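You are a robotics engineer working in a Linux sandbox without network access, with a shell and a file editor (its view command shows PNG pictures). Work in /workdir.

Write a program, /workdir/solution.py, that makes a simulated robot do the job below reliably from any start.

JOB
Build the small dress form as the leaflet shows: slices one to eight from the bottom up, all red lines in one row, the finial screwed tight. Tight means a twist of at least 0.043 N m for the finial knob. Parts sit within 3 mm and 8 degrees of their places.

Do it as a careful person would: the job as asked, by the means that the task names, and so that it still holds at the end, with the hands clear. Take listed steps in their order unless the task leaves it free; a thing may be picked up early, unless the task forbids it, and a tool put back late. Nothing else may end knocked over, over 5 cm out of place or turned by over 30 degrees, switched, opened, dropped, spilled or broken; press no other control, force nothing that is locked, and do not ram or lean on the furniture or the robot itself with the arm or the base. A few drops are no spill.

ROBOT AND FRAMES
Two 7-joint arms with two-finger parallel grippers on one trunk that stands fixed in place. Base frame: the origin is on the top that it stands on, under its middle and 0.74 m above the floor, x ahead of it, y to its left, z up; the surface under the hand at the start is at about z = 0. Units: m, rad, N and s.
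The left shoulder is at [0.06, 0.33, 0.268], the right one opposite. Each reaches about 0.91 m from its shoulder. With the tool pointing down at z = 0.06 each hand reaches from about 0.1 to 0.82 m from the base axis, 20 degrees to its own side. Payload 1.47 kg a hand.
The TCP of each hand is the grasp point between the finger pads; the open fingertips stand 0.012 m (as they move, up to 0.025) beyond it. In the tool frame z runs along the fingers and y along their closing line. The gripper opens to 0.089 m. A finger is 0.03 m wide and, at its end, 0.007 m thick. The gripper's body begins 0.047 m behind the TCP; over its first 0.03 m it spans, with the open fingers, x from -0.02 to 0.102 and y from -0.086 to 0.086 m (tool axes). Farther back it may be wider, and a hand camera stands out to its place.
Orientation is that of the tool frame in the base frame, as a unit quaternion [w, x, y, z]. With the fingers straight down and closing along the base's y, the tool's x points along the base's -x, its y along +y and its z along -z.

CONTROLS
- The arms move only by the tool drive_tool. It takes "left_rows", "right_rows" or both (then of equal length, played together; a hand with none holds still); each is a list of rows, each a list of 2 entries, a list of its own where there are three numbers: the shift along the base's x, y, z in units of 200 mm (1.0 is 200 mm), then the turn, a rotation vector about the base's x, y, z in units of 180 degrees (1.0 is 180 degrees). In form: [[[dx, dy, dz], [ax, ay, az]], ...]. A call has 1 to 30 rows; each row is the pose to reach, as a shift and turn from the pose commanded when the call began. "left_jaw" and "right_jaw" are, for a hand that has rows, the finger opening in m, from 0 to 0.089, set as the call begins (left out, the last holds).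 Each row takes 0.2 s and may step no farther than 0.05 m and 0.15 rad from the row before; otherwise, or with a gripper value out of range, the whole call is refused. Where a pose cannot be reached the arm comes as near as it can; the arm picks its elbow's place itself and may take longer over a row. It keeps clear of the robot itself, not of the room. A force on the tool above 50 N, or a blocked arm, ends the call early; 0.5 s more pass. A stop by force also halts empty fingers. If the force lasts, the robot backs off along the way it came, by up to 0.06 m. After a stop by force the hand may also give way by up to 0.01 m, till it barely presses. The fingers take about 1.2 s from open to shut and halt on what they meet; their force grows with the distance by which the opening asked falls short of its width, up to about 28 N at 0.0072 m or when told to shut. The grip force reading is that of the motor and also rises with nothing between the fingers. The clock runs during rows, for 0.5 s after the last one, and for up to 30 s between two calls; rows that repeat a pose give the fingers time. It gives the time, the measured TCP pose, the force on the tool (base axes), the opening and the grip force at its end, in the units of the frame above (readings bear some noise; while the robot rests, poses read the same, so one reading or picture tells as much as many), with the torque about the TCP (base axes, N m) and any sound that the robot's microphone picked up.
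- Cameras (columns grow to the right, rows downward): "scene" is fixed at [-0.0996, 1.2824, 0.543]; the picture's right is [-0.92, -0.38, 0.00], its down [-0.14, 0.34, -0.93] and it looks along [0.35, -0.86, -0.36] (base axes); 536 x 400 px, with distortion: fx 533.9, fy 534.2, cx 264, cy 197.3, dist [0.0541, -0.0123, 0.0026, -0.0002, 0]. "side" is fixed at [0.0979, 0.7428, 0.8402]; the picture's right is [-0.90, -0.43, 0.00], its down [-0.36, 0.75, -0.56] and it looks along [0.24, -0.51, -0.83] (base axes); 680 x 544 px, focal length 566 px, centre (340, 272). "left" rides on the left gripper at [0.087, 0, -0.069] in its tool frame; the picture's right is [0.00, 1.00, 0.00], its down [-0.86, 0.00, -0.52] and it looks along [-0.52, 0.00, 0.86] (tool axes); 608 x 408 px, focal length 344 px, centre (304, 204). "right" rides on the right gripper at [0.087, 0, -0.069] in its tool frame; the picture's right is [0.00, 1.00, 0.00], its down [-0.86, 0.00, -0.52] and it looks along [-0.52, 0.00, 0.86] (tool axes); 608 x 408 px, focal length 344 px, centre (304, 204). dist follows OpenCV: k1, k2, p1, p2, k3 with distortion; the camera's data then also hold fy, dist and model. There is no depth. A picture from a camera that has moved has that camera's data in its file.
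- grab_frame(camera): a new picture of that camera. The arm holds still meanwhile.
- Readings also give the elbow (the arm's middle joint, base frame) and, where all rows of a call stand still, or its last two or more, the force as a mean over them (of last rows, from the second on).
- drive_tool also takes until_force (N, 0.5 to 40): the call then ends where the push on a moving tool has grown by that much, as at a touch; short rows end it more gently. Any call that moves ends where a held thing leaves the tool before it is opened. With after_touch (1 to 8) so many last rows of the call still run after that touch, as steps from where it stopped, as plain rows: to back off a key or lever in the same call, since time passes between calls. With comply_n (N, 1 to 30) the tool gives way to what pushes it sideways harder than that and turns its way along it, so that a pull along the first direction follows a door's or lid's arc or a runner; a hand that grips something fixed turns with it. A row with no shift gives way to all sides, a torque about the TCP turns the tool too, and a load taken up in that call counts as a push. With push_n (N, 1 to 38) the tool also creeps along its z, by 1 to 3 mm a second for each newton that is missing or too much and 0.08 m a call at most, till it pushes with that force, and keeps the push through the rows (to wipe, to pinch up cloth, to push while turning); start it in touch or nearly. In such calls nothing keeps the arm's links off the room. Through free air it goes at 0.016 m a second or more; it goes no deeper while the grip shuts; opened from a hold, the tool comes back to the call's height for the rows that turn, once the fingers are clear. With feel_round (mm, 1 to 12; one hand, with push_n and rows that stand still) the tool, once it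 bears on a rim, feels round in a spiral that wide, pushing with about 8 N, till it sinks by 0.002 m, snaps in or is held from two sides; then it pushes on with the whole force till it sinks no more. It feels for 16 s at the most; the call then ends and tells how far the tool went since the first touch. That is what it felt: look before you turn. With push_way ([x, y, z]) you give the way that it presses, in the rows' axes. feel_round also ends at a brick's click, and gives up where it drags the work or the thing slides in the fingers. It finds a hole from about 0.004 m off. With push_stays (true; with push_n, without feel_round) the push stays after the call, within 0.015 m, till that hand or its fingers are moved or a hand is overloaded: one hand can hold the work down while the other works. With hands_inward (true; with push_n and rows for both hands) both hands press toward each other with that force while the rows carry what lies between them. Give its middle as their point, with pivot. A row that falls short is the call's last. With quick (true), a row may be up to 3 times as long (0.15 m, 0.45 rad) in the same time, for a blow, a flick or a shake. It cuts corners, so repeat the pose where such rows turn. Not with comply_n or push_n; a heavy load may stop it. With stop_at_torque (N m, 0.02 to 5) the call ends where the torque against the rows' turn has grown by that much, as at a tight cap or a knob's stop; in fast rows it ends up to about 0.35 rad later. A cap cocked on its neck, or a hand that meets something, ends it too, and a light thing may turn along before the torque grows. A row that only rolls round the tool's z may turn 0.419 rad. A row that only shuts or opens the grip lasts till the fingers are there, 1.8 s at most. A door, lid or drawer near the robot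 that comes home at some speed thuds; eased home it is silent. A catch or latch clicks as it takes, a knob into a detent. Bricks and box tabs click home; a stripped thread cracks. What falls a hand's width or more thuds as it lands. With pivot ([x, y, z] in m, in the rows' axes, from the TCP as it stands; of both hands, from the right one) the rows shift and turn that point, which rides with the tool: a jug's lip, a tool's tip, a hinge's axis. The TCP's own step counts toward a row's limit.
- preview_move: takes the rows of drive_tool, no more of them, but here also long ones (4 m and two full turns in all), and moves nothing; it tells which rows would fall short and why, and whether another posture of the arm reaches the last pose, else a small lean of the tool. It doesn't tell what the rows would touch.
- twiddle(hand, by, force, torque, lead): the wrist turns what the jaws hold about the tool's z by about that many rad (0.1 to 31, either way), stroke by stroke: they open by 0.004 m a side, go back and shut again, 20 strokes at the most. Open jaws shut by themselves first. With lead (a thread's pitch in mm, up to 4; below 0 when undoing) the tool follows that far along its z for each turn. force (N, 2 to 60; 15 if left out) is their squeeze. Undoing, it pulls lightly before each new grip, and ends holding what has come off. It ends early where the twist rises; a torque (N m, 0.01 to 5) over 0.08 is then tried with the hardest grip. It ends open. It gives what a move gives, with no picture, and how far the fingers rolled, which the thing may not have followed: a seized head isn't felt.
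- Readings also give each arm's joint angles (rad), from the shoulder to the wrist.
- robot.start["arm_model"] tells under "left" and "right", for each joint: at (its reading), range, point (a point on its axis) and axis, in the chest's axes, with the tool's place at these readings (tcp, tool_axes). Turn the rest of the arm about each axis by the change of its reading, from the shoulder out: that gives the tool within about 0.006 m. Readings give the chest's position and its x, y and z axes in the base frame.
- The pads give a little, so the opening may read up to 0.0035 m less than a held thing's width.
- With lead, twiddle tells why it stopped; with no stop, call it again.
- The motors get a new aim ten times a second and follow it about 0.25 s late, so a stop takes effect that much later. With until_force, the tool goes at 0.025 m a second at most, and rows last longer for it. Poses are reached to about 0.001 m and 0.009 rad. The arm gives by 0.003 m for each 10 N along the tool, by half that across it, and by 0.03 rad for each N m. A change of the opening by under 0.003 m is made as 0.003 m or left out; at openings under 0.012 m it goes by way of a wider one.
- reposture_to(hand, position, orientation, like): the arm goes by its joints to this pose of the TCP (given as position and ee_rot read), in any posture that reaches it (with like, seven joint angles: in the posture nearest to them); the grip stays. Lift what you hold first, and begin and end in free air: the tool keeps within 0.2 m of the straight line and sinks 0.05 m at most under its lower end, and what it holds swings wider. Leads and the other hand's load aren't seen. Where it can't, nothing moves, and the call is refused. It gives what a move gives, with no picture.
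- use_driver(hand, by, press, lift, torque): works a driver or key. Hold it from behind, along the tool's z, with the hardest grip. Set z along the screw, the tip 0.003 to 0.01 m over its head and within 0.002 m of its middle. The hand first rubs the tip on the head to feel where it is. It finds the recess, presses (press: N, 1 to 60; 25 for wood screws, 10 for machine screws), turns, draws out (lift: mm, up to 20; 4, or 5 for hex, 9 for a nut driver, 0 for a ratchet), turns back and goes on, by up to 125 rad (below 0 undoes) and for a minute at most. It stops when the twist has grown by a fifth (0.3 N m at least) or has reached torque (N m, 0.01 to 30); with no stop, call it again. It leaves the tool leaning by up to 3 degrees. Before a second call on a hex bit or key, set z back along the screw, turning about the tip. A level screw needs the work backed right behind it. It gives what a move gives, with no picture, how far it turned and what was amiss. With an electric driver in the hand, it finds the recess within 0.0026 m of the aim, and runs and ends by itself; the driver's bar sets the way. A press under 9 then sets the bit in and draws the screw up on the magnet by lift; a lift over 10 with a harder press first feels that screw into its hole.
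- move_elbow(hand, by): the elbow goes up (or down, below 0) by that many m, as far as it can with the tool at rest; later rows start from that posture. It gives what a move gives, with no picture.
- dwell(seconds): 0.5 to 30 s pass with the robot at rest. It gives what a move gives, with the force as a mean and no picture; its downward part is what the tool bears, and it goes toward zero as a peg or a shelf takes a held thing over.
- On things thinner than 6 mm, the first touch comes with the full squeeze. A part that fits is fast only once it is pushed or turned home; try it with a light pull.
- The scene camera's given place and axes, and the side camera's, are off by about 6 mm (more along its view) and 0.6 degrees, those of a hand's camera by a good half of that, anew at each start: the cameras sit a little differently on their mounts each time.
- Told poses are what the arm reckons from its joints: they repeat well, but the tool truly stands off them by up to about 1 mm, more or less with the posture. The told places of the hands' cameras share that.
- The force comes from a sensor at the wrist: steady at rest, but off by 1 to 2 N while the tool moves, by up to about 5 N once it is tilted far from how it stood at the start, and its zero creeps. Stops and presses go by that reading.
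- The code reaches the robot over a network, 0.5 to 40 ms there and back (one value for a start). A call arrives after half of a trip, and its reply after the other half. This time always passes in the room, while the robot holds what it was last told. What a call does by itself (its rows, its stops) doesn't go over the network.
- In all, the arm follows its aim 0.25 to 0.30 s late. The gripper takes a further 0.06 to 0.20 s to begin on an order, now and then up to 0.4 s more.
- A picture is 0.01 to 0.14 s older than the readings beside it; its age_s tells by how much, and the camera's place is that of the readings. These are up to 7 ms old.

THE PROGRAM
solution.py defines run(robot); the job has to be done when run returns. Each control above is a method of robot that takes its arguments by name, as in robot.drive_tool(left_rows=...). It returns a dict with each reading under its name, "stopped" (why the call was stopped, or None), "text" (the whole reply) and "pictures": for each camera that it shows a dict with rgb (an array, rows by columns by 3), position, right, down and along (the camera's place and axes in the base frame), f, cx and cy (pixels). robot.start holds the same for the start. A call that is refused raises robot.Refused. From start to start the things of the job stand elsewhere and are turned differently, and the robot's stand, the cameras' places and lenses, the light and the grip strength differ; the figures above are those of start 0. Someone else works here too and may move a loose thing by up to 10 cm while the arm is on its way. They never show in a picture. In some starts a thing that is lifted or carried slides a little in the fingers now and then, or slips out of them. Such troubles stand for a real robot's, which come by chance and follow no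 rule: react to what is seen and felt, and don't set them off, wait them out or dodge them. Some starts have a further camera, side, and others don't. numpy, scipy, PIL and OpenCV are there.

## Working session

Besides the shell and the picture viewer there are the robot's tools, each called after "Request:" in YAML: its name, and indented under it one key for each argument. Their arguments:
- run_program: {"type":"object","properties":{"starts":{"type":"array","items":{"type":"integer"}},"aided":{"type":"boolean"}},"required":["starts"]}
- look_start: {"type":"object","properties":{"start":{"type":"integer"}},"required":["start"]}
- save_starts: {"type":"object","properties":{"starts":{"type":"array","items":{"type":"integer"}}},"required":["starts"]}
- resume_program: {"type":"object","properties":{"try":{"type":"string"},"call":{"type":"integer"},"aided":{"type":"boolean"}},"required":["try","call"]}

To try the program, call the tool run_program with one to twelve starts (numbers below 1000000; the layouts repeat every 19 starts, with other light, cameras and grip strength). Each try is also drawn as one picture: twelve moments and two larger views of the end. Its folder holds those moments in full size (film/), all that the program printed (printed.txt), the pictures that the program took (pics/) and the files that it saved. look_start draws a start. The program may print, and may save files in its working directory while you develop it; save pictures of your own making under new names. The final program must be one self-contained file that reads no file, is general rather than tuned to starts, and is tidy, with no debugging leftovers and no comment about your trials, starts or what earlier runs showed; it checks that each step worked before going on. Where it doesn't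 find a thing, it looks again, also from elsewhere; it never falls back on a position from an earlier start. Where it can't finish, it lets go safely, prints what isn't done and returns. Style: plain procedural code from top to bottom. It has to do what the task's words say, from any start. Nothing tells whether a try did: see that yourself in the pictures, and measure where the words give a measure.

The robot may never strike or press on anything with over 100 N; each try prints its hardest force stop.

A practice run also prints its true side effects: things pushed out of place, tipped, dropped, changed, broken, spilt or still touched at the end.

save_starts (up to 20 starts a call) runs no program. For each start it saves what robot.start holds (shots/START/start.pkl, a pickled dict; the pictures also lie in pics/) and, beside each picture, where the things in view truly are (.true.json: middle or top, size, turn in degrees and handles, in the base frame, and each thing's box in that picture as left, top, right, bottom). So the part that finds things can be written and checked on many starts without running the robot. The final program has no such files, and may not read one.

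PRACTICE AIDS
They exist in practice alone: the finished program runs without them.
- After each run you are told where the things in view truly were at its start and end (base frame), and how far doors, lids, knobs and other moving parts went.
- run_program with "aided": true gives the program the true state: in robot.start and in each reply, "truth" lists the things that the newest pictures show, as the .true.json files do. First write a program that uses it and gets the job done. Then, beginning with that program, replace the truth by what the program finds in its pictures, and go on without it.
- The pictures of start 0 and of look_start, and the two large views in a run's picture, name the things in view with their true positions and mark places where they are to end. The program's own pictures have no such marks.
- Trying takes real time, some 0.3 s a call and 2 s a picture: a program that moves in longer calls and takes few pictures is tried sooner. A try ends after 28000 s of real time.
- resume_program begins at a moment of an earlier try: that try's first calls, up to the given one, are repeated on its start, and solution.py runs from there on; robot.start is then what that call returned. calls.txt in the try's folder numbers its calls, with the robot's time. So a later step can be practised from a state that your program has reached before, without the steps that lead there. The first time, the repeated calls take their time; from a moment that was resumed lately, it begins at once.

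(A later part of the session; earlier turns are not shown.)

```bash
cd /workdir && ls && ls src runs && wc -l src/*.py && cat mk.py && cat src/a_head.py src/b_geom.py src/c_kin.py
```

```text
ba.pkl
ba2.pkl
dev.py
dig.pkl
ex10.py
ex6.py
ex7.py
ex8.py
ex9.py
feas.py
feas2.py
feas3.py
lay.txt
mk.py
mos.py
old
pics
rect.py
runs
shots
show.py
solution.py
src
st8.pkl
start0
t2.py
t3.py
t4.py
t5.py
t6.py
truth0.pkl
v
runs:
002_start1
003_start1
004_start6
005_start4
006_start12
006_start4
007_start8
008_start8
009_start12
009_start8
010_start12
011_start12
011_start8
012_start8
013_start26
013_start28
014_start19
014_start20
014_start21
014_start22
014_start24
014_start25

src:
a_head.py
b_geom.py
c_kin.py
d_move.py
e_parts.py
f_fit.py
g_find.py
h_survey.py
z_dbg.py
   14 src/a_head.py
   56 src/b_geom.py
  152 src/c_kin.py
  142 src/d_move.py
  129 src/e_parts.py
  231 src/f_fit.py
  114 src/g_find.py
   55 src/h_survey.py
   43 src/z_dbg.py
  936 total
import sys,glob,base64,zlib
s=''.join(open(f).read() for f in sorted(glob.glob('/workdir/src/[a-y]_*.py')))
if len(sys.argv)>1:
    s+=open('/workdir/src/z_dbg.py').read()
    if len(sys.argv)>2: s+='\nimport base64,zlib\nSTATE=pickle.loads(zlib.decompress(base64.b64decode(%r)))\n'%base64.b64encode(zlib.compress(open(sys.argv[2],'rb').read()))
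    s+=open(sys.argv[1]).read()
open('/workdir/solution.py','w').write(s)
compile(s,'solution.py','exec')
"""Builds the small dress form: stem, plate, slices one to eight, neck block and finial on the foot.

Each hand camera is calibrated on the spot. Parts are found in a survey and measured by fitting their
outlines to close pictures: before the grasp, in the fingers, and on the form. Units: m, rad, N.
"""
import cv2
import numpy as np
from scipy.spatial.distance import cdist
from scipy.spatial.transform import Rotation

HANDS = ("left", "right")
UP = np.array([0.0, 0.0, 1.0])
OPEN = 0.089


# ---------------------------------------------------------------- poses (4 x 4 matrices)

def shift(x, y, z):
    T = np.eye(4)
    T[:3, 3] = x, y, z
    return T


def turn(x, y, z):
    T = np.eye(4)
    T[:3, :3] = Rotation.from_rotvec([x, y, z]).as_matrix()
    return T


def inverse(T):
    return np.linalg.inv(T)


def apply(T, points):
    return np.asarray(points) @ T[:3, :3].T + T[:3, 3]


def rotvec(T):
    return Rotation.from_matrix(T[..., :3, :3]).as_rotvec()


def wrap(angle, period=2 * np.pi):
    return (angle + period / 2) % period - period / 2


def unit(v):
    return v / np.maximum(np.linalg.norm(v, axis=-1, keepdims=True), 1e-12)


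def upright(x, y, z, yaw):
    return shift(x, y, z) @ turn(0, 0, yaw)


def pointing_down(x, y, z, yaw, lean=0.0):
    """A tool pose. Its camera looks along yaw; lean tips the tool about the fingers' closing line."""
    return upright(x, y, z, yaw) @ turn(0, np.pi + lean, 0)


def yaw_of(T):
    return np.arctan2(-T[0, 1], T[1, 1])


def tilt_of(T):
    return np.arccos(np.clip(T[2, 2], -1, 1))


def fingertip(width):
    """How far the fingertips stand beyond the TCP: the fingers ride on 55 mm links."""
    return np.sqrt(0.055 ** 2 - (width / 2 - 0.009) ** 2) - 0.030


# ---------------------------------------------------------------- arm model and clearances

def ball_row(a, b, radius):
    a, b = np.asarray(a, float), np.asarray(b, float)
    count = int(np.ceil(np.linalg.norm(b - a) / max(0.9 * radius, 0.015))) + 1
    return np.column_stack([np.linspace(a, b, count), np.full(count, radius)])


def pedestal_balls():
    """The robot's own camera stand between the arms."""
    return np.vstack([ball_row([0, 0, 0.005], [0, 0, 0.04], 0.052),
                      ball_row([-0.065, 0.014, 0.095], [0.064, 0.014, 0.095], 0.017),
                      ball_row([-0.065, -0.014, 0.095], [0.064, -0.014, 0.095], 0.017),
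                      ball_row([0.005, 0, 0.11], [-0.24, 0, 0.9], 0.02)])


def build_arm(start, hand):
    """The arm's joints, and balls (link, x, y, z, radius) that cover it in its reference posture."""
    model = start["arm_model"][hand]
    axis = unit(np.array(model["axis"]))
    point = np.array(model["point"]) + start["chest position"]
    tool = shift(*np.add(model["tcp"], start["chest position"]))
    tool[:3, :3] = Rotation.from_matrix(np.array(model["tool_axes"]).T).as_matrix()
    shoulder, elbow, wrist = point[1], point[3], point[4]
    upper = unit(point[2] - shoulder)
    fore = axis[4] * np.sign(axis[4] @ (wrist - elbow))
    side2, side4, side6 = axis[1::2] * axis[0, 2]
    rods = [(0, shoulder - 0.24 * UP, shoulder - 0.11 * UP, 0.05),
            (1, shoulder - 0.07 * UP, shoulder, 0.052),
            (1, shoulder, shoulder + 0.07 * side2, 0.052),
            (2, shoulder + 0.075 * side2, shoulder + 0.075 * side2 + 0.1 * upper, 0.048),
            (2, shoulder + 0.075 * side2 + 0.1 * upper, shoulder + 0.15 * upper, 0.048),
            (3, shoulder + 0.2 * upper, elbow, 0.05),
            (3, elbow, elbow - 0.06 * side4, 0.048),
            (4, elbow - 0.06 * side4, wrist - 0.25 * fore - 0.05 * side4, 0.046),
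            (4, wrist - 0.25 * fore - 0.05 * side4, wrist - 0.19 * fore, 0.046),
            (5, wrist - 0.15 * fore, wrist + 0.055 * side6, 0.042),
            (6, wrist, apply(tool, [0, 0, -0.26]), 0.044)]
    for a, b, radius in [([0, 0, -0.22], [0, 0, -0.12], 0.046),
                         ([0, -0.025, -0.09], [0, 0.025, -0.09], 0.04),
                         ([0, -0.064, -0.06], [0, 0.064, -0.06], 0.025),
                         ([-0.047, -0.01, -0.11], [-0.047, 0.01, -0.11], 0.028),
                         ([0.04, 0, -0.12], [0.08, 0, -0.095], 0.013),
                         ([0.093, 0, -0.082], [0.093, 0, -0.082], 0.023),
                         ([0, -0.045, -0.02], [0, 0.045, -0.02], 0.02),
                         ([0, -0.04, 0.005], [0, 0.04, 0.005], 0.02),
                         ([-0.025, 0, 0.012], [0.025, 0, 0.012], 0.026)]:
        rods.append((7, apply(tool, a), apply(tool, b), radius))
    balls = np.array([[link, *ball] for link, a, b, radius in rods for ball in ball_row(a, b, radius)])
    return {"axis": axis, "point": point, "tool": tool, "at": np.array(model["at"]),
            "range": np.array(model["range"]), "link": balls[:, 0].astype(int), "balls": balls[:, 1:],
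            "tip": (balls[:, 0] == 7) & (apply(inverse(tool), balls[:, 1:4])[:, 2] > -0.03)}


def link_frames(arm, Q):
    """For each row of joint angles, the motion of links 0 to 7 from the reference posture."""
    frames = [np.tile(np.eye(4), (len(Q), 1, 1))]
    for axis, point, angle in zip(arm["axis"], arm["point"], (Q - arm["at"]).T):
        K = np.cross(np.eye(3), axis)
        step = frames[0].copy()
        step[:, :3, :3] += np.sin(angle)[:, None, None] * K + (1 - np.cos(angle))[:, None, None] * (K @ K)
        step[:, :3, 3] = point - step[:, :3, :3] @ point
        frames.append(frames[-1] @ step)
    return np.stack(frames, 1)


def tool_poses(arm, Q):
    return link_frames(arm, np.atleast_2d(Q))[:, 7] @ arm["tool"]


def ball_centres(arm, Q):
    frames = link_frames(arm, np.atleast_2d(Q))[:, arm["link"]]
    return (frames[..., :3, :3] @ arm["balls"][:, :3, None])[..., 0] + frames[..., :3, 3]


def elbow_up(arm, goals, swivel):
    """Rough joint angles for tool poses that point down, with joint 3 at swivel."""
    away = goals[:, :3, 3] - 0.25 * goals[:, :3, 2] - arm["point"][0]
    bearing = np.arctan2(away[:, 1], away[:, 0])
    Q = np.tile([0, -0.4, 0, 2.3, 0, 1.1, 0], (len(goals), 1))
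    Q[:, 2] = swivel
    Q[:, 0] = bearing * arm["axis"][0, 2] - Q[:, 2]
    Q[:, 6] = (bearing - np.arctan2(-goals[:, 0, 1], goals[:, 1, 1]) + np.pi) * arm["axis"][0, 2]
    return Q


def solve_joints(arm, goals, Q):
    """Joint angles for tool poses, found from the angles Q with joint 3 held; and which of them are valid."""
    for _ in range(25):
        frames = link_frames(arm, Q)
        now = frames[:, 7] @ arm["tool"]
        error = np.hstack([(goals - now)[:, :3, 3], 0.2 * rotvec(goals @ inverse(now))])
        if np.abs(error).max() < 1e-4:
            break
        axes = (frames[:, :7, :3, :3] @ arm["axis"][..., None])[..., 0]
        points = (frames[:, :7, :3, :3] @ arm["point"][..., None])[..., 0] + frames[:, :7, :3, 3]
        J = np.concatenate([np.cross(axes, now[:, None, :3, 3] - points), 0.2 * axes], 2)
        J[:, 2] = 0
        step = (J @ np.linalg.solve(J.transpose(0, 2, 1) @ J + 1e-5 * np.eye(6), error[..., None]))[..., 0]
        Q = Q + step / np.maximum(1, np.abs(step).max(1) / 0.4)[:, None]
    Q = np.where(np.arange(7) % 2, Q, wrap(Q))
    inside = (Q > arm["range"][:, 0] + [0.1, 0.06, 0.1, 0.06, 0.1, 0.06, 0.3]) \
        & (Q < arm["range"][:, 1] - [0.1, 0.06, 0.1, 0.06, 0.1, 0.06, 0.3])
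    return Q, inside.all(1) & (np.linalg.norm(error, axis=1) < 0.001)


def ball_gaps(centres, radii, others):
    """For each posture, the least distance between its balls and fixed balls (x, y, z, radius)."""
    distance = cdist(centres.reshape(-1, 3), others[:, :3]) - others[:, 3]
    return (distance.min(1, initial=1.0).reshape(centres.shape[:2]) - radii).min(1)


def form_balls(job):
    if job["form"] is None:
        return np.zeros((0, 4))
    base = job["form"][:3, 3] * [1, 1, 0]
    return ball_row(base, base + max(SEATS[job["top"]] - 0.005, 0) * UP, 0.05)


def clearance(job, hand, Q, near=None):
    """For each posture, how far the arm stays from the robot, the room and the form.

    At work near the "table" or the "form", the fingers and their load are left out and the hand may come close.
    """
    arm, room, other = job["arm"][hand], job["room"], job["arm"][other_hand(hand)]
    keep = ~arm["tip"] if near else slice(None)
    centres, radii, link = ball_centres(arm, Q)[:, keep], arm["balls"][keep, 3], arm["link"][keep]
    inner, outer = link <= 2, link >= 5
    apart = np.linalg.norm(centres[:, inner, None] - centres[:, None, outer], axis=3)
    own = (apart - radii[inner, None] - radii[outer]).min((1, 2))
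    centres, radii, link = centres[:, link > 0], radii[link > 0], link[link > 0]
    robot = np.column_stack([ball_centres(other, joints(job, other_hand(hand)))[0], other["balls"][:, 3]])
    x, y, z = centres.transpose(2, 0, 1)
    ahead, aside = room["leaflet"] - x, y - room["middle"]
    leaflet = np.maximum.reduce([0.81 * ahead + 0.59 * z, ahead, np.abs(aside) - 0.27])
    cloth = np.maximum(0.45 - aside, z - 0.13)
    walls = np.minimum.reduce([aside + 0.69, ahead + 0.21, leaflet, cloth, z - (0.005 if near else 0.04)])
    links = link < (7 if near == "form" else 8)
    return np.minimum.reduce([own - 0.008, (walls - radii).min(1),
                              ball_gaps(centres, radii, robot[~other["tip"]] if near == "form" else robot) - 0.015,
                              ball_gaps(centres, radii, pedestal_balls()),
                              ball_gaps(centres[:, links], radii[links], form_balls(job))])


def other_hand(hand):
    return HANDS[1 - HANDS.index(hand)]


def joints(job, hand):
    return np.array(job["now"][hand + "_joint angles"])
```

```bash
cd /workdir && cat src/d_move.py src/e_parts.py
```

```text
# ---------------------------------------------------------------- moving

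def call(job, control, **arguments):
    reply = getattr(job["robot"], control)(**arguments)
    job["now"].update(reply)
    return reply


def tool_pose(job, hand):
    T = shift(*job["now"][hand + "_position"])
    T[:3, :3] = Rotation.from_quat(np.roll(job["now"][hand + "_ee_rot"], -1)).as_matrix()
    return T


def jaw_of(job, hand):
    return job["now"][hand + "_grip_width"]


def drive(job, hand, rows, **options):
    """Plays rows of (shift, rotation vector), both taken from where the hand is now."""
    rows = [[(np.asarray(move) / 0.2).tolist(), (np.asarray(spin) / np.pi).tolist()] for move, spin in rows]
    return call(job, "drive_tool", **{hand + "_rows": rows}, **options)


def rows_to(job, hand, goal, stride):
    here = tool_pose(job, hand)
    move, spin = (goal - here)[:3, 3], rotvec(goal @ inverse(here))
    count = int(np.clip(np.ceil(max(np.linalg.norm(move) / stride, np.linalg.norm(spin) / 0.13)), 1, 30))
    return [(move * part, spin * part) for part in np.arange(1, count + 1) / count]


def glide(job, hand, goal, stride=0.025, **options):
    """A short straight move. True if the hand arrived."""
    reply = drive(job, hand, rows_to(job, hand, goal, stride), **options)
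    return not reply["stopped"] and np.linalg.norm((goal - tool_pose(job, hand))[:3, 3]) < 0.004


def set_jaw(job, hand, width):
    drive(job, hand, [(np.zeros(3), np.zeros(3))], **{hand + "_jaw": float(np.clip(width, 0, OPEN))})


def stroke_postures(job, hand, strokes, Q, near):
    """Follows each stroke (a few tool poses in a line) from rough angles Q.

    Gives the joint angles at its start and its clearance, which is negative where the arm can't make the stroke.
    """
    path, valid = [], True
    for goals in strokes.swapaxes(0, 1):
        Q, reached = solve_joints(job["arm"][hand], goals, Q)
        path, valid = path + [Q], valid & reached
    valid &= np.ptp(path, axis=0).max(1) < 1.2
    gaps = np.full(len(Q), -1.0)
    if valid.any():
        gaps[valid] = np.min([clearance(job, hand, Q[valid], near) for Q in path], 0)
    return path[0], gaps


def postures(job, hand, strokes, near=None):
    """For each stroke of a tool that points down, the best joint angles at its start and its clearance."""
    strokes = np.array(strokes)
    best, gaps = np.zeros((len(strokes), 7)), np.full(len(strokes), -1.0)
    for swivel in (0, 0.45, -0.45, 0.9, -0.9, 1.3, -1.3):
        todo = np.flatnonzero(gaps < 0.02)
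        if len(todo) == 0:
            break
        Q, gap = stroke_postures(job, hand, strokes[todo], elbow_up(job["arm"][hand], strokes[todo, 0], swivel), near)
        better = gap > gaps[todo] + 0.003
        best[todo[better]], gaps[todo[better]] = Q[better], gap[better]
    return best, gaps


def route(job, hand, start, end):
    """Postures that lead from start to end by straight joint moves, or None."""
    need = np.minimum(0.02, clearance(job, hand, np.array([start, end])) - 0.003)

    def free(a, b, at_a=0.02, at_b=0.02):
        span = np.abs(a - b).max()
        part = np.linspace(0, 1, int(span / 0.05) + 2)
        wanted = np.minimum(0.02, np.minimum(at_a + 0.01 * span * part, at_b + 0.01 * span * (1 - part)))
        Q = a + part[:, None] * (b - a)
        return all(np.all(clearance(job, hand, Q[k::4]) >= wanted[k::4]) for k in range(min(4, len(Q))))

    if free(start, end, *need):
        return [end]
    rng = np.random.default_rng(0)
    centres = np.array([start, end, (start + end) / 2])[rng.integers(0, 3, 900)]
    vias = centres + rng.normal(size=(900, 7)) * [0.4, 0.3, 0.3, 0.3, 0.2, 0.3, 0.6]
    limits = job["arm"][hand]["range"]
    vias = np.clip(vias, limits[:, 0] + 0.1, limits[:, 1] - 0.1)
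    level = tool_poses(job["arm"][hand], np.vstack([start, end, vias]))[:, 2, 2]
    vias = vias[level[2:] < max(-0.8, level[:2].max() + 0.1)]
    vias = vias[clearance(job, hand, vias) > 0.03]
    weight = np.array([1, 1.5, 1, 1.5, 1, 1, 0.2])
    length = [np.linalg.norm((vias - q) * weight, axis=1) for q in (start, end)]
    for via in vias[np.argsort(length[0] + length[1])[:40]]:
        if free(start, via, at_a=need[0]) and free(via, end, at_b=need[1]):
            return [via, end]
    firsts = [via for via in vias[np.argsort(length[0])[:40]] if free(start, via, at_a=need[0])]
    lasts = [via for via in vias[np.argsort(length[1])[:40]] if free(via, end, at_b=need[1])]
    pairs = sorted(((a, b) for a in firsts for b in lasts), key=lambda p: np.linalg.norm((p[0] - p[1]) * weight))
    for a, b in pairs[::max(1, len(pairs) // 80)]:
        if free(a, b):
            return [a, b, end]
    return None


def travel(job, hand, goal, posture=None):
    """A long move through free air. True if the hand arrived."""
    if posture is None:
        (posture,), (gap,) = postures(job, hand, [[goal]])
        if gap < 0.002:
            return False
    path = route(job, hand, joints(job, hand), posture)
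    if path is None:
        return False
    for Q, T in zip(path, [*tool_poses(job["arm"][hand], np.array(path))[:-1], goal]):
        quaternion = np.roll(Rotation.from_matrix(T[:3, :3]).as_quat(), 1)
        try:
            reply = call(job, "reposture_to", hand=hand, position=T[:3, 3].tolist(),
                         orientation=quaternion.tolist(), like=Q.tolist())
        except job["robot"].Refused:
            return False
        if reply["stopped"]:
            return False
    return np.linalg.norm((goal - tool_pose(job, hand))[:3, 3]) < 0.004


def park(job, hand):
    """Takes the arm out of the other's way."""
    side = 1 if hand == "left" else -1
    for x, y, z in ((0.36, 0.42, 0.3), (0.3, 0.36, 0.33), (0.4, 0.32, 0.36)):
        goal = pointing_down(x, job["room"]["middle"] + side * y, z, np.pi)
        if np.linalg.norm((goal - tool_pose(job, hand))[:3, 3]) < 0.01 or travel(job, hand, goal):
            return True
    return False


def look(job, hand):
    picture = call(job, "grab_frame", camera=hand)["pictures"][hand]
    tool = told_camera(picture) @ inverse(job["told mount"][hand])
    return make_view(picture, tool, job["mount"][hand], jaw_of(job, hand))


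# ---------------------------------------------------------------- the parts (sizes in mm)
# A part's frame: origin under its middle, z up, the red line toward -y, the thick peg toward -x.

SLICES = [f"slice {number}" for number in range(1, 9)]
ORDER = ["foot", "stem", "plate", *SLICES, "neck block", "finial"]
SECTIONS = np.array([(40.0, 25.0, 27.0), (41.6, 25.8, 29.8), (38.1, 24.6, 27.3), (30.9, 21.5, 20.5),
                     (28.4, 21.2, 19.1), (33.0, 26.6, 20.5), (37.0, 31.9, 22.3), (42.8, 23.8, 22.6)])
BULGES = np.array([(1.3, 0.9, 1.2), (1.1, 1.0, 0.8), (1.1, 0.4, 0.1), (-0.1, -0.3, 0.0),
                   (0.8, -0.7, 0.3), (0.1, -0.1, 0.4), (0.7, 0.8, 1.1)])
SHOULDER = [(0, 42.8, 23.8, 22.6), (4, 44.6, 22.4, 22.0), (8, 45.2, 20.3, 21.1), (12, 42.3, 17.8, 19.5),
            (15, 36.6, 16.6, 17.8), (18, 30.9, 14.9, 15.8)]
RED_WIDTHS = [10.4, 10.0, 8.3, 7.1, 7.5, 9.4, 10.0, 11.0]
RED = np.array([0.75, -1.25, 0.5], np.float32)
BRASS = np.array([0.2, 0.8, -1.0], np.float32)
DARK = np.array([-0.4, -0.4, -0.2], np.float32)
DIGITS = """
...---.. ..-++-.. .-###+.. ..-###-. .------. ........ .+####+. ...--...
..-+#-.. .-####+. .+#+##-. ..-###-. .+####-. ..-++-.. .+++##+. .-####-.
.-###-.. .+#+-##. .++--#+. ..+#+#-. .+#+--.. .-####-. ....+#+. .+#++#+.
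..-+#-.. .##--##. ....+#+. ..#++#-. .+#--... .+#--#+. ...-##-. .+#--#+.
...+#-.. .-+.-#+. ...-##-. .-#-+#-. .+####-. .+#-.--. ...-#+.. .+#-+#+.
...+#-.. ....+#-. ...-##-. .+#.+#-. .+#++#+. .##---.. ...+#-.. .-####-.
...+#-.. ...-#+.. ....+#+. .++.+#-. .--.-#+. .#####-. ..-##... .+#++#-.
...+#-.. ..-##-.. .++.-#+. .#+-+#+. ....-#+. .##++#+. ..-#+... .+#--#+.
...+#-.. ..+#-... .##.-#+. -######. .++.-#+. .##--#+. ..+#-... .+#.-#+.
...+#-.. .-##-... .+#+##-. .---+#+. .##--#+. .##--#+. ..##-... .+#--#+.
...+#-.. .+####+. .-+##+.. ....+#-. .+####-. .+#++#+. .-##.... .-####-.
...++-.. .++++++. ........ .....-.. ..++++.. .-####-. ..--.... ..+++-..
""".split()


def oval(z, half_length, front, back, power=2.27, count=64):
    angle = (np.arange(count) + 0.5) * 2 * np.pi / count
    x, y = np.cos(angle), np.sin(angle)
    radius = (np.abs(x) ** power + np.abs(y) ** power) ** (-1 / power)
    return np.column_stack([half_length * radius * x, np.where(y < 0, front, back) * radius * y, np.full(count, z)])


def turned(profile, x=0.0, count=32):
    return np.array([oval(z, r, r, r, 2, count) + [x, 0, 0] for z, r in profile])


def square_peg(bottom, top, half):
    return np.array([[(x, y, z) for x, y in ((half, half), (-half, half), (-half, -half), (half, -half))]
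                     for z in (bottom, top)])


def round_pegs(z):
    return [turned([(z, r), (z + 6.6, r)], x, 16) for x, r in ((-12, 4.55), (12, 3.25))]


def solid(pieces, rise, period, red=(), red_width=0.0):
    """A model made of convex pieces, each a pile of rings, with a red line along the (y, z) points of red.

    The next part sits higher by rise. The part looks the same after a turn by period.
    """
    vertices, built = np.zeros((0, 3)), []
    for rings in pieces:
        index = len(vertices) + np.arange(rings.size // 3).reshape(rings.shape[:2])
        ahead = np.roll(rings, -1, 1)
        sides = unit(np.cross(ahead[1:] - rings[:-1], rings[1:] - ahead[:-1]))
        above = np.concatenate([sides[1:], np.broadcast_to(UP, sides[:1].shape)])
        edges = np.stack([np.stack([index[1:], np.roll(index[1:], -1, 1)], 2), np.stack([index[:-1], index[1:]], 2)])
        normals = np.stack([np.stack([sides, above], 2), np.stack([sides, np.roll(sides, 1, 1)], 2)])
        sharp = normals.prod(3).sum(3) < 0.62
        built.append({"index": index.ravel(), "edges": edges[sharp], "normals": normals[sharp],
                      "red": np.zeros(sharp.sum(), bool)})
        vertices = np.vstack([vertices, rings.reshape(-1, 3)])
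    body = built[0]
    for side in (1, -1) if len(red) else ():
        path = np.column_stack([np.full(len(red), side * red_width / 2), red])
        index = len(vertices) + np.arange(len(path))
        outward = unit(np.cross([1, 0, 0], np.diff(path, axis=0)))
        body["edges"] = np.vstack([body["edges"], np.column_stack([index[:-1], index[1:]])[:, ::side]])
        body["normals"] = np.vstack([body["normals"], np.stack([outward, outward], 1)])
        body["red"] = np.append(body["red"], np.ones(len(outward), bool))
        vertices = np.vstack([vertices, path])
    return {"vertices": vertices / 1000, "pieces": built, "rise": rise / 1000, "period": period,
            "body": pieces[0].reshape(-1, 3) / 1000, "radius": np.hypot(*vertices[:, :2].T).max() / 1000}


def slice_model(k):
    if k < 7:
        rings = [(18 * u, *((1 - u) * SECTIONS[k] + u * SECTIONS[k + 1] + 4 * u * (1 - u) * BULGES[k]))
                 for u in np.linspace(0, 1, 5)]
        pegs, red, digit_at = round_pegs(18), rings, (0, -13)
    else:
        rings, pegs, red, digit_at = SHOULDER, [square_peg(18, 24.4, 4.0)], SHOULDER[:4], (19, 0)
    model = solid([np.array([oval(*ring) for ring in rings]), *pegs], 18, 2 * np.pi,
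                  [(-front, z) for z, _, front, _ in red], RED_WIDTHS[k])
    ink = np.pad([[".-+#".index(c) / 3 for c in row] for row in DIGITS[k::8]], 1)
    x, y = np.meshgrid(np.arange(-4.5, 5), np.arange(6.5, -7, -1))
    return marked(model, x + digit_at[0], y + digit_at[1], 18 + 0 * x, cv2.GaussianBlur(ink, (0, 0), 0.5), DARK)


def marked(model, x, y, z, ink, colour):
    """Adds the print by which a part and its front are known: how much of the colour lies at which points."""
    model["mark"] = np.column_stack([x.ravel(), y.ravel(), z.ravel()]) / 1000
    model["ink"], model["colour"] = unit((ink - ink.mean()).ravel()), colour
    return model


def lined(model, near, far):
    """Adds a red line on the part's top, between two (y, z) points, as its mark."""
    x, part = np.meshgrid(np.arange(-6.0, 7), np.linspace(0, 1, 10))
    y, z = (a + (b - a) * part for a, b in zip(near, far))
    return marked(model, x, y, z, np.exp(-(x / 1.6) ** 2), RED)


def studded(model):
    """Adds the brass stud on the neck block as its mark."""
    radius, angle = np.meshgrid([0.7, 1.6, 7.5, 10.0], np.arange(12) * np.pi / 6)
    return marked(model, radius * np.cos(angle), radius * np.sin(angle), np.where(radius < 3, 22, 15), 1.0 * (radius < 3), BRASS)


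MODELS = {
    "foot": lined(solid([turned([(0, 55.3), (5.9, 55.3), (8.8, 52.3), (18, 12)], count=72), square_peg(18, 27.5, 5.1)],
                        18, 2 * np.pi, [(-52, 9.2), (-24, 13.2), (-17, 16.4)], 2.8), (-24, 13.2), (-48, 9.8)),
    "stem": solid([turned([(0, 14), (12.6, 14), (20.4, 9)]), turned([(20.4, 9), (27.6, 13.1)]),
                   square_peg(28, 34.3, 5.1)], 28, np.pi / 2),
    "plate": lined(solid([np.array([oval(z, *SECTIONS[0]) for z in (0, 12)]), *round_pegs(12)],
                         12, 2 * np.pi, [(-25.3, 0), (-25.3, 12.3), (-11, 12.3)], 2.1), (-12, 12.3), (-22, 12.3)),
    **{name: slice_model(k) for k, name in enumerate(SLICES)},
    "neck block": studded(solid([turned([(0, 12.8), (14.9, 12.6)]), turned([(16, 2.8), (23.5, 2.6)], count=16)], 16, 0)),
    "finial": solid([turned([(0, 8.9), (4, 9.7), (8, 10.5), (12, 10.9), (15, 10.5), (18, 9.1), (20, 5.2), (21, 2)])],
                    21, 0)}
SEATS = dict(zip(ORDER, np.cumsum([0] + [MODELS[name]["rise"] for name in ORDER])))
```

```bash
cd /workdir && cat src/f_fit.py src/g_find.py
```

```text
# ---------------------------------------------------------------- fitting a part's outline to pictures

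def told_camera(picture):
    T = shift(*picture["position"])
    T[:3, :3] = Rotation.from_matrix(np.column_stack([picture[k] for k in ("right", "down", "along")])).as_matrix()
    return T


def make_view(picture, tool, mount, jaw):
    return {"rgb": picture["rgb"].astype(np.float32), "f": picture["f"], "centre": (picture["cx"], picture["cy"]),
            "tool": tool, "mount": mount, "jaw": jaw, "covers": []}


def camera_of(view):
    return view["tool"] @ view["mount"]


def project(view, points, T=np.eye(4)):
    local = apply(inverse(camera_of(view)) @ T, points)
    return local[..., :2] / np.maximum(local[..., 2:], 0.005) * view["f"] + view["centre"]


def cast(view, pixel, z):
    """The point at height z that a pixel shows."""
    camera = camera_of(view)
    ray = camera[:3, :3] @ np.append((np.asarray(pixel) - view["centre"]) / view["f"], 1)
    return camera[:3, 3] + ray * (z - camera[2, 3]) / min(ray[2], -1e-6)


def pixels(image, places):
    flat = np.asarray(places, np.float32).reshape(-1, 2)
    padded = np.resize(flat, (len(flat) // 1024 + 1, 1024, 2))
    values = cv2.remap(image, padded, None, cv2.INTER_LINEAR, borderMode=cv2.BORDER_REPLICATE)
    return values.reshape(-1, *image.shape[2:])[:len(flat)].reshape(*np.shape(places)[:-1], *image.shape[2:])


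def hull_of(places):
    return cv2.convexHull(places.astype(np.float32), returnPoints=False)[:, 0]


def depth_inside(hull, places):
    """How deep pixels lie inside a convex polygon (negative outside)."""
    inward = unit((np.roll(hull, -1, 0) - hull)[:, ::-1] * [-1, 1])
    return (places @ inward.T - (hull * inward).sum(1)).min(1)


def finger_covers(view):
    """Polygons that the two fingers hide."""
    tip, half = fingertip(view["jaw"]), view["jaw"] / 2
    covers = []
    for side in (-1, 1):
        corners = [[x, side * (half + y), tip + z] for x in (-0.016, 0.016)
                   for y, z in ((0, 0), (0.007, 0), (0, -0.05), (0.016, -0.05))]
        places = project(view, corners, view["tool"])
        covers.append(places[hull_of(places)])
    return covers


def in_sight(view, places, margin=3.0):
    size = np.array(view["rgb"].shape[1::-1])
    seen = np.all((places > margin) & (places < size - 1 - margin), axis=1)
    for cover in finger_covers(view) + view["covers"]:
        seen &= depth_inside(cover, places) < -margin
    return seen


def outline(view, model, T, spacing=3.0):
    """Points on the part's visible edges, with their pixels and their normals in the picture."""
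    vertices = model["vertices"]
    places = project(view, vertices, T)
    eye = apply(inverse(T), camera_of(view)[:3, 3])
    ends, red, owners, hulls = [], [], [], []
    for number, piece in enumerate(model["pieces"]):
        hull = piece["index"][hull_of(places[piece["index"]])]
        sight = unit(eye - vertices[piece["edges"][:, 0]])
        facing = np.einsum("ek,efk->ef", sight, piece["normals"]).min(1) > 0.12
        ends += [np.column_stack([hull, np.roll(hull, -1)]), piece["edges"][facing]]
        red += [np.zeros(len(hull), bool), piece["red"][facing]]
        owners.append(np.full(len(hull) + facing.sum(), number))
        hulls.append(places[hull])
    ends, red, owners = np.vstack(ends), np.concatenate(red), np.concatenate(owners)
    along = places[ends[:, 1]] - places[ends[:, 0]]
    length = np.linalg.norm(along, axis=1)
    passed = np.cumsum(length)
    marks = np.arange(min(spacing, passed[-1]) / 2, passed[-1], max(spacing, passed[-1] / 600))
    edge = np.searchsorted(passed, marks)
    part = (1 - (passed[edge] - marks) / length[edge])[:, None]
    points = vertices[ends[edge, 0]] * (1 - part) + vertices[ends[edge, 1]] * part
    places = project(view, points, T)
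    seen = in_sight(view, places)
    share = seen.mean()
    for number, hull in enumerate(hulls[1:], 1):
        seen &= (owners[edge] >= number) | (depth_inside(hull, places) < -1.5)
    edge = edge[seen]
    return {"points": points[seen], "places": places[seen], "normals": unit(along[edge, ::-1] * [1, -1]),
            "red": red[edge], "owners": owners[edge], "share": share}


def edge_profiles(view, line, reach):
    """The strength of colour steps along each normal, every half pixel within reach."""
    offsets = np.arange(-reach - 2, reach + 2.1, 0.5)
    across = line["normals"][:, ::-1] * [1, -1]
    places = (line["places"][:, None, None] + offsets[:, None, None] * line["normals"][:, None, None]
              + np.array([-1.2, 0, 1.2])[:, None] * across[:, None, None])
    colours = pixels(view["rgb"], places).mean(2)
    taps = np.arange(-4, 5) * np.exp(-np.arange(-4, 5) ** 2 / 4.5)
    steps = np.lib.stride_tricks.sliding_window_view(colours, 9, axis=1) @ (2 * taps / (taps @ np.arange(-4, 5)))
    strength = np.where(line["red"][:, None], np.maximum(steps @ RED, 0), np.linalg.norm(steps, axis=2))
    level = colours.mean((1, 2))[:, None]
    return offsets[4:-4], strength * np.sqrt(150 / (level + 30))


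def find_edges(view, line, reach):
    """For each outline point, how far along its normal the likeliest edge lies, and a weight."""
    offsets, strength = edge_profiles(view, line, reach)
    before, here, after = strength[:, :-2], strength[:, 1:-1], strength[:, 2:]
    merit = np.where((here >= before) & (here > after), here ** 0.7 * np.exp(-(offsets[1:-1] / reach) ** 2), 0)
    rows, best = np.arange(len(merit)), merit.argmax(1)
    before, here, after = before[rows, best], here[rows, best], after[rows, best]
    offset = offsets[1:-1][best] + 0.25 * (before - after) / np.minimum(before - 2 * here + after, -1e-6)
    weight = (merit[rows, best] > 0) * here ** 2 / (here ** 2 + 8.0 ** 2)
    return np.clip(offset, -reach, reach), weight / (1 + (3 * offset / reach) ** 2) ** 2


def edge_maps(view):
    """For eight directions, how clearly each pixel shows an edge across that direction (0 to 1)."""
    if "maps" not in view:
        smooth = cv2.GaussianBlur(view["rgb"], (0, 0), 1.1)
        across, down = (cv2.Sobel(smooth, cv2.CV_32F, dx, 1 - dx, scale=1 / 8) for dx in (1, 0))
        xx, xy, yy = (cv2.transform(a * b, np.ones((1, 3))) for a, b in ((across, across), (across, down), (down, down)))
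        steps = np.array([np.sqrt(np.abs(c * c * xx + 2 * c * s * xy + s * s * yy)) for c, s in
                          np.float32([(np.cos(angle), np.sin(angle)) for angle in np.arange(8) * np.pi / 8])])
        view["maps"] = np.maximum(steps - np.roll(steps, 4, 0), 0) / (steps + 3)
    return view["maps"]


def outline_scores(view, line, moves):
    """How well the outline lies on edges when it is moved by each of these whole pixel steps."""
    maps = edge_maps(view)
    _, height, width = maps.shape
    direction = np.round(np.arctan2(*line["normals"].T[::-1]) * 8 / np.pi).astype(int) % 8
    columns, rows = np.round(line["places"]).astype(int).T
    columns, rows = np.clip(columns + moves[:, :1], 0, width - 1), np.clip(rows + moves[:, 1:], 0, height - 1)
    return maps.ravel()[(direction * height + rows) * width + columns].mean(1)


def find_shift(view, line, reach):
    """The pixel step within reach that best lays the whole outline on edges, and its score."""
    steps = np.arange(-reach, reach + 1)
    moves = np.stack(np.meshgrid(steps, steps), 2).reshape(-1, 2)
    scores = outline_scores(view, line, moves)
    return moves[scores.argmax()], scores.max()


def twist(step):
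    return shift(*step[:3]) @ turn(*step[3:])


def edge_terms(view, model, T, reach):
    """The outline's errors and weights, and its slopes for small motions of the part, the camera and the tool."""
    line = outline(view, model, T)
    if len(line["points"]) < 12:
        return np.zeros(0), np.zeros(0), np.zeros((0, 18))
    if reach > 9:
        move, score = find_shift(view, line, reach)
        error = line["normals"] @ move
        weight = np.full(len(error), 8 * (score > 0.25) / len(error))
    else:
        error, weight = find_edges(view, line, reach)
    seen_from = inverse(camera_of(view)) @ T
    points = apply(seen_from, line["points"])
    depth, normals = points[:, 2:], line["normals"]
    gradient = view["f"] / depth * np.hstack([normals, -(normals * points[:, :2]).sum(1, keepdims=True) / depth])
    slopes = []
    for frame, sign in ((inverse(seen_from), 1), (np.eye(4), -1), (view["mount"], -1)):
        way = sign * gradient @ frame[:3, :3].T
        slopes += [way, np.cross(apply(frame, points), way)]
    return error, weight, np.hstack(slopes)


def refine(views, name, T, slack, reaches=(6, 5, 4, 3, 2, 2), mount_slack=(1e-7,) * 6):
    """Fits a part's pose, and if it is given slack the camera's mount, to pictures of one hand.

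    A slack tells how far each of x, y, z and the three turns may be off. Returns the pose and the mount.
    """
    count = 12 + 6 * len(views)
    spread = np.concatenate([slack, mount_slack, np.tile([0.0004] * 3 + [0.0008] * 3, len(views))])
    state = np.zeros(count)
    for reach in reaches:
        normal, pull = np.diag(spread ** -2.0), -state / spread ** 2
        for k, view in enumerate(views):
            index = np.r_[:12, 12 + 6 * k:18 + 6 * k]
            if reach > 9:
                edge_maps(view)
            moved = {**view, "mount": view["mount"] @ twist(state[6:12]), "tool": view["tool"] @ twist(state[index[12:]])}
            error, weight, slopes = edge_terms(moved, MODELS[name], T @ twist(state[:6]), reach)
            normal[np.ix_(index, index)] += slopes.T @ (slopes * weight[:, None])
            pull[index] += slopes.T @ (weight * error)
        state += np.linalg.solve(normal, pull)
    return T @ twist(state[:6]), views[0]["mount"] @ twist(state[6:12])


def mark_score(view, name, poses):
    """For each pose, how well the picture shows the part's digit or red line there (-1 to 1)."""
    model = MODELS[name]
    points = model["mark"] @ poses[:, :3, :3].transpose(0, 2, 1) + poses[:, None, :3, 3]
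    shade = pixels(view["rgb"], project(view, points)) @ model["colour"]
    shade -= shade.mean(1, keepdims=True)
    return shade @ model["ink"] / np.sqrt((shade ** 2).sum(1) + 9 * shade.shape[1])


def edge_score(view, name, T):
    """How well the picture shows the part's outline at this pose (0 to 1)."""
    line = outline(view, MODELS[name], T)
    return find_shift(view, line, 1)[1] if line["share"] > 0.35 and len(line["points"]) > 12 else 0.0


def search(view, name, T, reach, yaws=(0.0,)):
    """The level pose, within reach (m) of T and turned by one of the yaws, whose outline fits best."""
    best, best_score = T, -1.0
    middle = apply(T, MODELS[name]["rise"] / 2 * UP)
    reach = int(reach * view["f"] / np.linalg.norm(middle - camera_of(view)[:3, 3])) + 1
    for yaw in yaws:
        line = outline(view, MODELS[name], T @ turn(0, 0, yaw))
        if len(line["points"]) > 12:
            move, score = find_shift(view, line, reach)
            if score > best_score:
                place = cast(view, project(view, middle) + move, middle[2])
                best, best_score = shift(*(place - middle)) @ T @ turn(0, 0, yaw), score
    return best


# ---------------------------------------------------------------- recognising parts

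def dark_spots(view, channel, size, z):
    """Places at height z that look dark in a colour channel over about this radius, the darkest first."""
    eye = camera_of(view)[:3, 3]
    scale = min(1.0, 4.5 * (eye[2] - z) / (size * view["f"]))
    weight = np.ones(view["rgb"].shape[:2], np.float32)
    for cover in finger_covers(view) + view["covers"]:
        cv2.fillConvexPoly(weight, np.round(cover).astype(np.int32), 0.0)
    weight = cv2.erode(weight, np.ones((7, 7)))
    shade, weight = (cv2.GaussianBlur(cv2.resize(image, None, fx=scale, fy=scale, interpolation=cv2.INTER_AREA), (0, 0), 2.7)
                     for image in (np.log(view["rgb"][..., channel] + 12) * weight, weight))
    xx, xy, yy = (cv2.Sobel(shade / (weight + 1e-4), cv2.CV_32F, 2 - k, k, scale=0.25) for k in range(3))
    depth = (xx + yy - np.hypot(xx - yy, 2 * xy)) * (weight > 0.6)
    rows, columns = np.nonzero((depth == cv2.dilate(depth, np.ones((7, 7)))) & (depth > 0.002))
    found = (np.column_stack([columns, rows])[np.argsort(-depth[rows, columns])] + 0.5) / scale - 0.5
    places = np.array([cast(view, pixel, z) for pixel in found]).reshape(-1, 3)
    length = np.linalg.norm(places - eye, axis=1)
    return places[(length < 0.55) & (eye[2] - z > 0.6 * length)]


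def level_poses(places, yaws):
    poses = np.tile(np.eye(4), (len(places), len(yaws), 1, 1))
    poses[..., :3, :3] = Rotation.from_rotvec(np.outer(yaws, UP)).as_matrix()
    poses[..., :3, 3] = np.asarray(places)[:, None]
    return poses.reshape(-1, 4, 4)


def measure(views, name, T, reach, tilt=0.002):
    """Fits a part that stands within reach of T to the views."""
    keyed = MODELS[name]["period"] > 0
    T = search(views[-1], name, T, reach, np.radians([0, -5, 5, -10, 10]) if keyed else [0])
    return refine(views, name, T, [0.003, 0.003, 0.003, tilt, tilt, 0.1 if keyed else 1e-5])[0]


def slice_guesses(view, names, place):
    """Names and poses of the slices whose digit may be the dark patch at this place."""
    poses = level_poses(place + np.mgrid[-1:2, -1:2, :1].reshape(3, -1).T * 0.0014, np.arange(36) * np.pi / 18)
    guesses = []
    for name in names:
        tries = poses @ shift(*-MODELS[name]["mark"].mean(0))
        scores = mark_score(view, name, tries)
        first = scores.argmax()
        second = np.argmax(scores * (tries[:, :3, 0] @ tries[first, :3, 0] < 0))
        guesses += [(scores[k], name, tries[k]) for k in (first, second)]
    guesses.sort(key=lambda guess: -guess[0])
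    return [(name, T) for score, name, T in guesses[:4] if score > max(0.65, guesses[0][0] - 0.15)]


def outline_guess(view, name, place):
    """The pose at which a dark part would best explain the dark patch at this place."""
    model = MODELS[name]
    T = shift(*place - model["rise"] / 2 * UP)
    T = search(view, name, T, 0.3 * model["radius"] + 0.004, np.arange(12 if name == "plate" else 1) * np.pi / 12)
    if name == "stem":
        return search(view, name, T, 0.001, np.arange(6) * np.pi / 12)
    if model["period"]:
        yaws = np.arange(120) * np.pi / 60
        tries = T @ level_poses(np.zeros((1, 3)), yaws if name == "foot" else yaws[np.abs(np.sin(yaws)) < 0.2])
        return tries[mark_score(view, name, tries).argmax()]
    return T


def figure(view, name, T):
    """How cleanly a dark part's silhouette parts from its surroundings (0 to 1); 0 if the colour isn't the part's."""
    places = project(view, MODELS[name]["vertices"], T)
    low, high = places.min(0), places.max(0)
    grid = (low + high) / 2 + np.mgrid[-0.7:0.7:24j, -0.7:0.7:24j].reshape(2, -1).T * (high - low)
    grid = grid[in_sight(view, grid)]
    pieces = [places[piece["index"]] for piece in MODELS[name]["pieces"]]
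    depth = np.max([depth_inside(piece[hull_of(piece)], grid) for piece in pieces], 0) / (high - low).mean()
    colours = np.log(pixels(view["rgb"], grid) + 8)
    inside, outside = colours[depth > 0.02], colours[(depth < -0.02) & (depth > -0.15)]
    if min(len(inside), len(outside)) < 20:
        return 0.0
    own, around = np.median(inside, 0), np.median(outside, 0)
    reddish, yellowish = own[:2] - own[1:]
    material = reddish < 0.2 if name == "foot" else reddish > 0.08 and (yellowish > 0.62) == (name == "finial")
    if not material or own[2] > around[2] - 0.1:
        return 0.0
    way = (np.eye(3) - 0.8 / 3) @ (own - around)
    between = way @ (own + around) / 2
    return max(0.0, np.mean(inside @ way > between) - np.mean(outside @ way > between))


def likeness(view, name, T):
    """How clearly the view shows this part at this pose: 1 to 2, or 0 if it doesn't."""
    signs = [] if name in SLICES else [figure(view, name, T)]
    if "mark" in MODELS[name]:
        signs.append(mark_score(view, name, T[None])[0])
    edge = edge_score(view, name, T)
    if edge < 0.42 or signs[0] < 0.65 or signs[-1] < 0.45:
        return 0.0
    return edge + np.mean(signs) - 0.1 * (name == "stem")


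def recognise(view, names, floor, allowed):
    """Sightings (likeness, name, pose) of upright parts at about this floor height, at places that are allowed."""
    guesses = []
    for group, channel, size, z, most in ((SLICES, 0, 0.005, 0.018, 24), (["plate"], 2, 0.03, 0.006, 5),
                                          (["stem", "neck block", "finial"], 2, 0.013, 0.01, 8), (["foot"], 2, 0.05, 0.009, 3)):
        wanted = [name for name in group if name in names]
        places = dark_spots(view, channel, size, floor + z) if wanted else np.zeros((0, 3))
        for place in places[allowed(places)][:most]:
            guesses += (slice_guesses(view, wanted, place) if group is SLICES else
                        [(name, outline_guess(view, name, place)) for name in wanted])
    sightings = []
    for name, T in guesses:
        if edge_score(view, name, search(view, name, T, 0.002, [0, -0.1, 0.1])) > 0.33:
            T = measure([view], name, T, 0.004)
            sightings.append((likeness(view, name, T), name, T))
    return [sighting for sighting in sightings if sighting[0] > 0]
```

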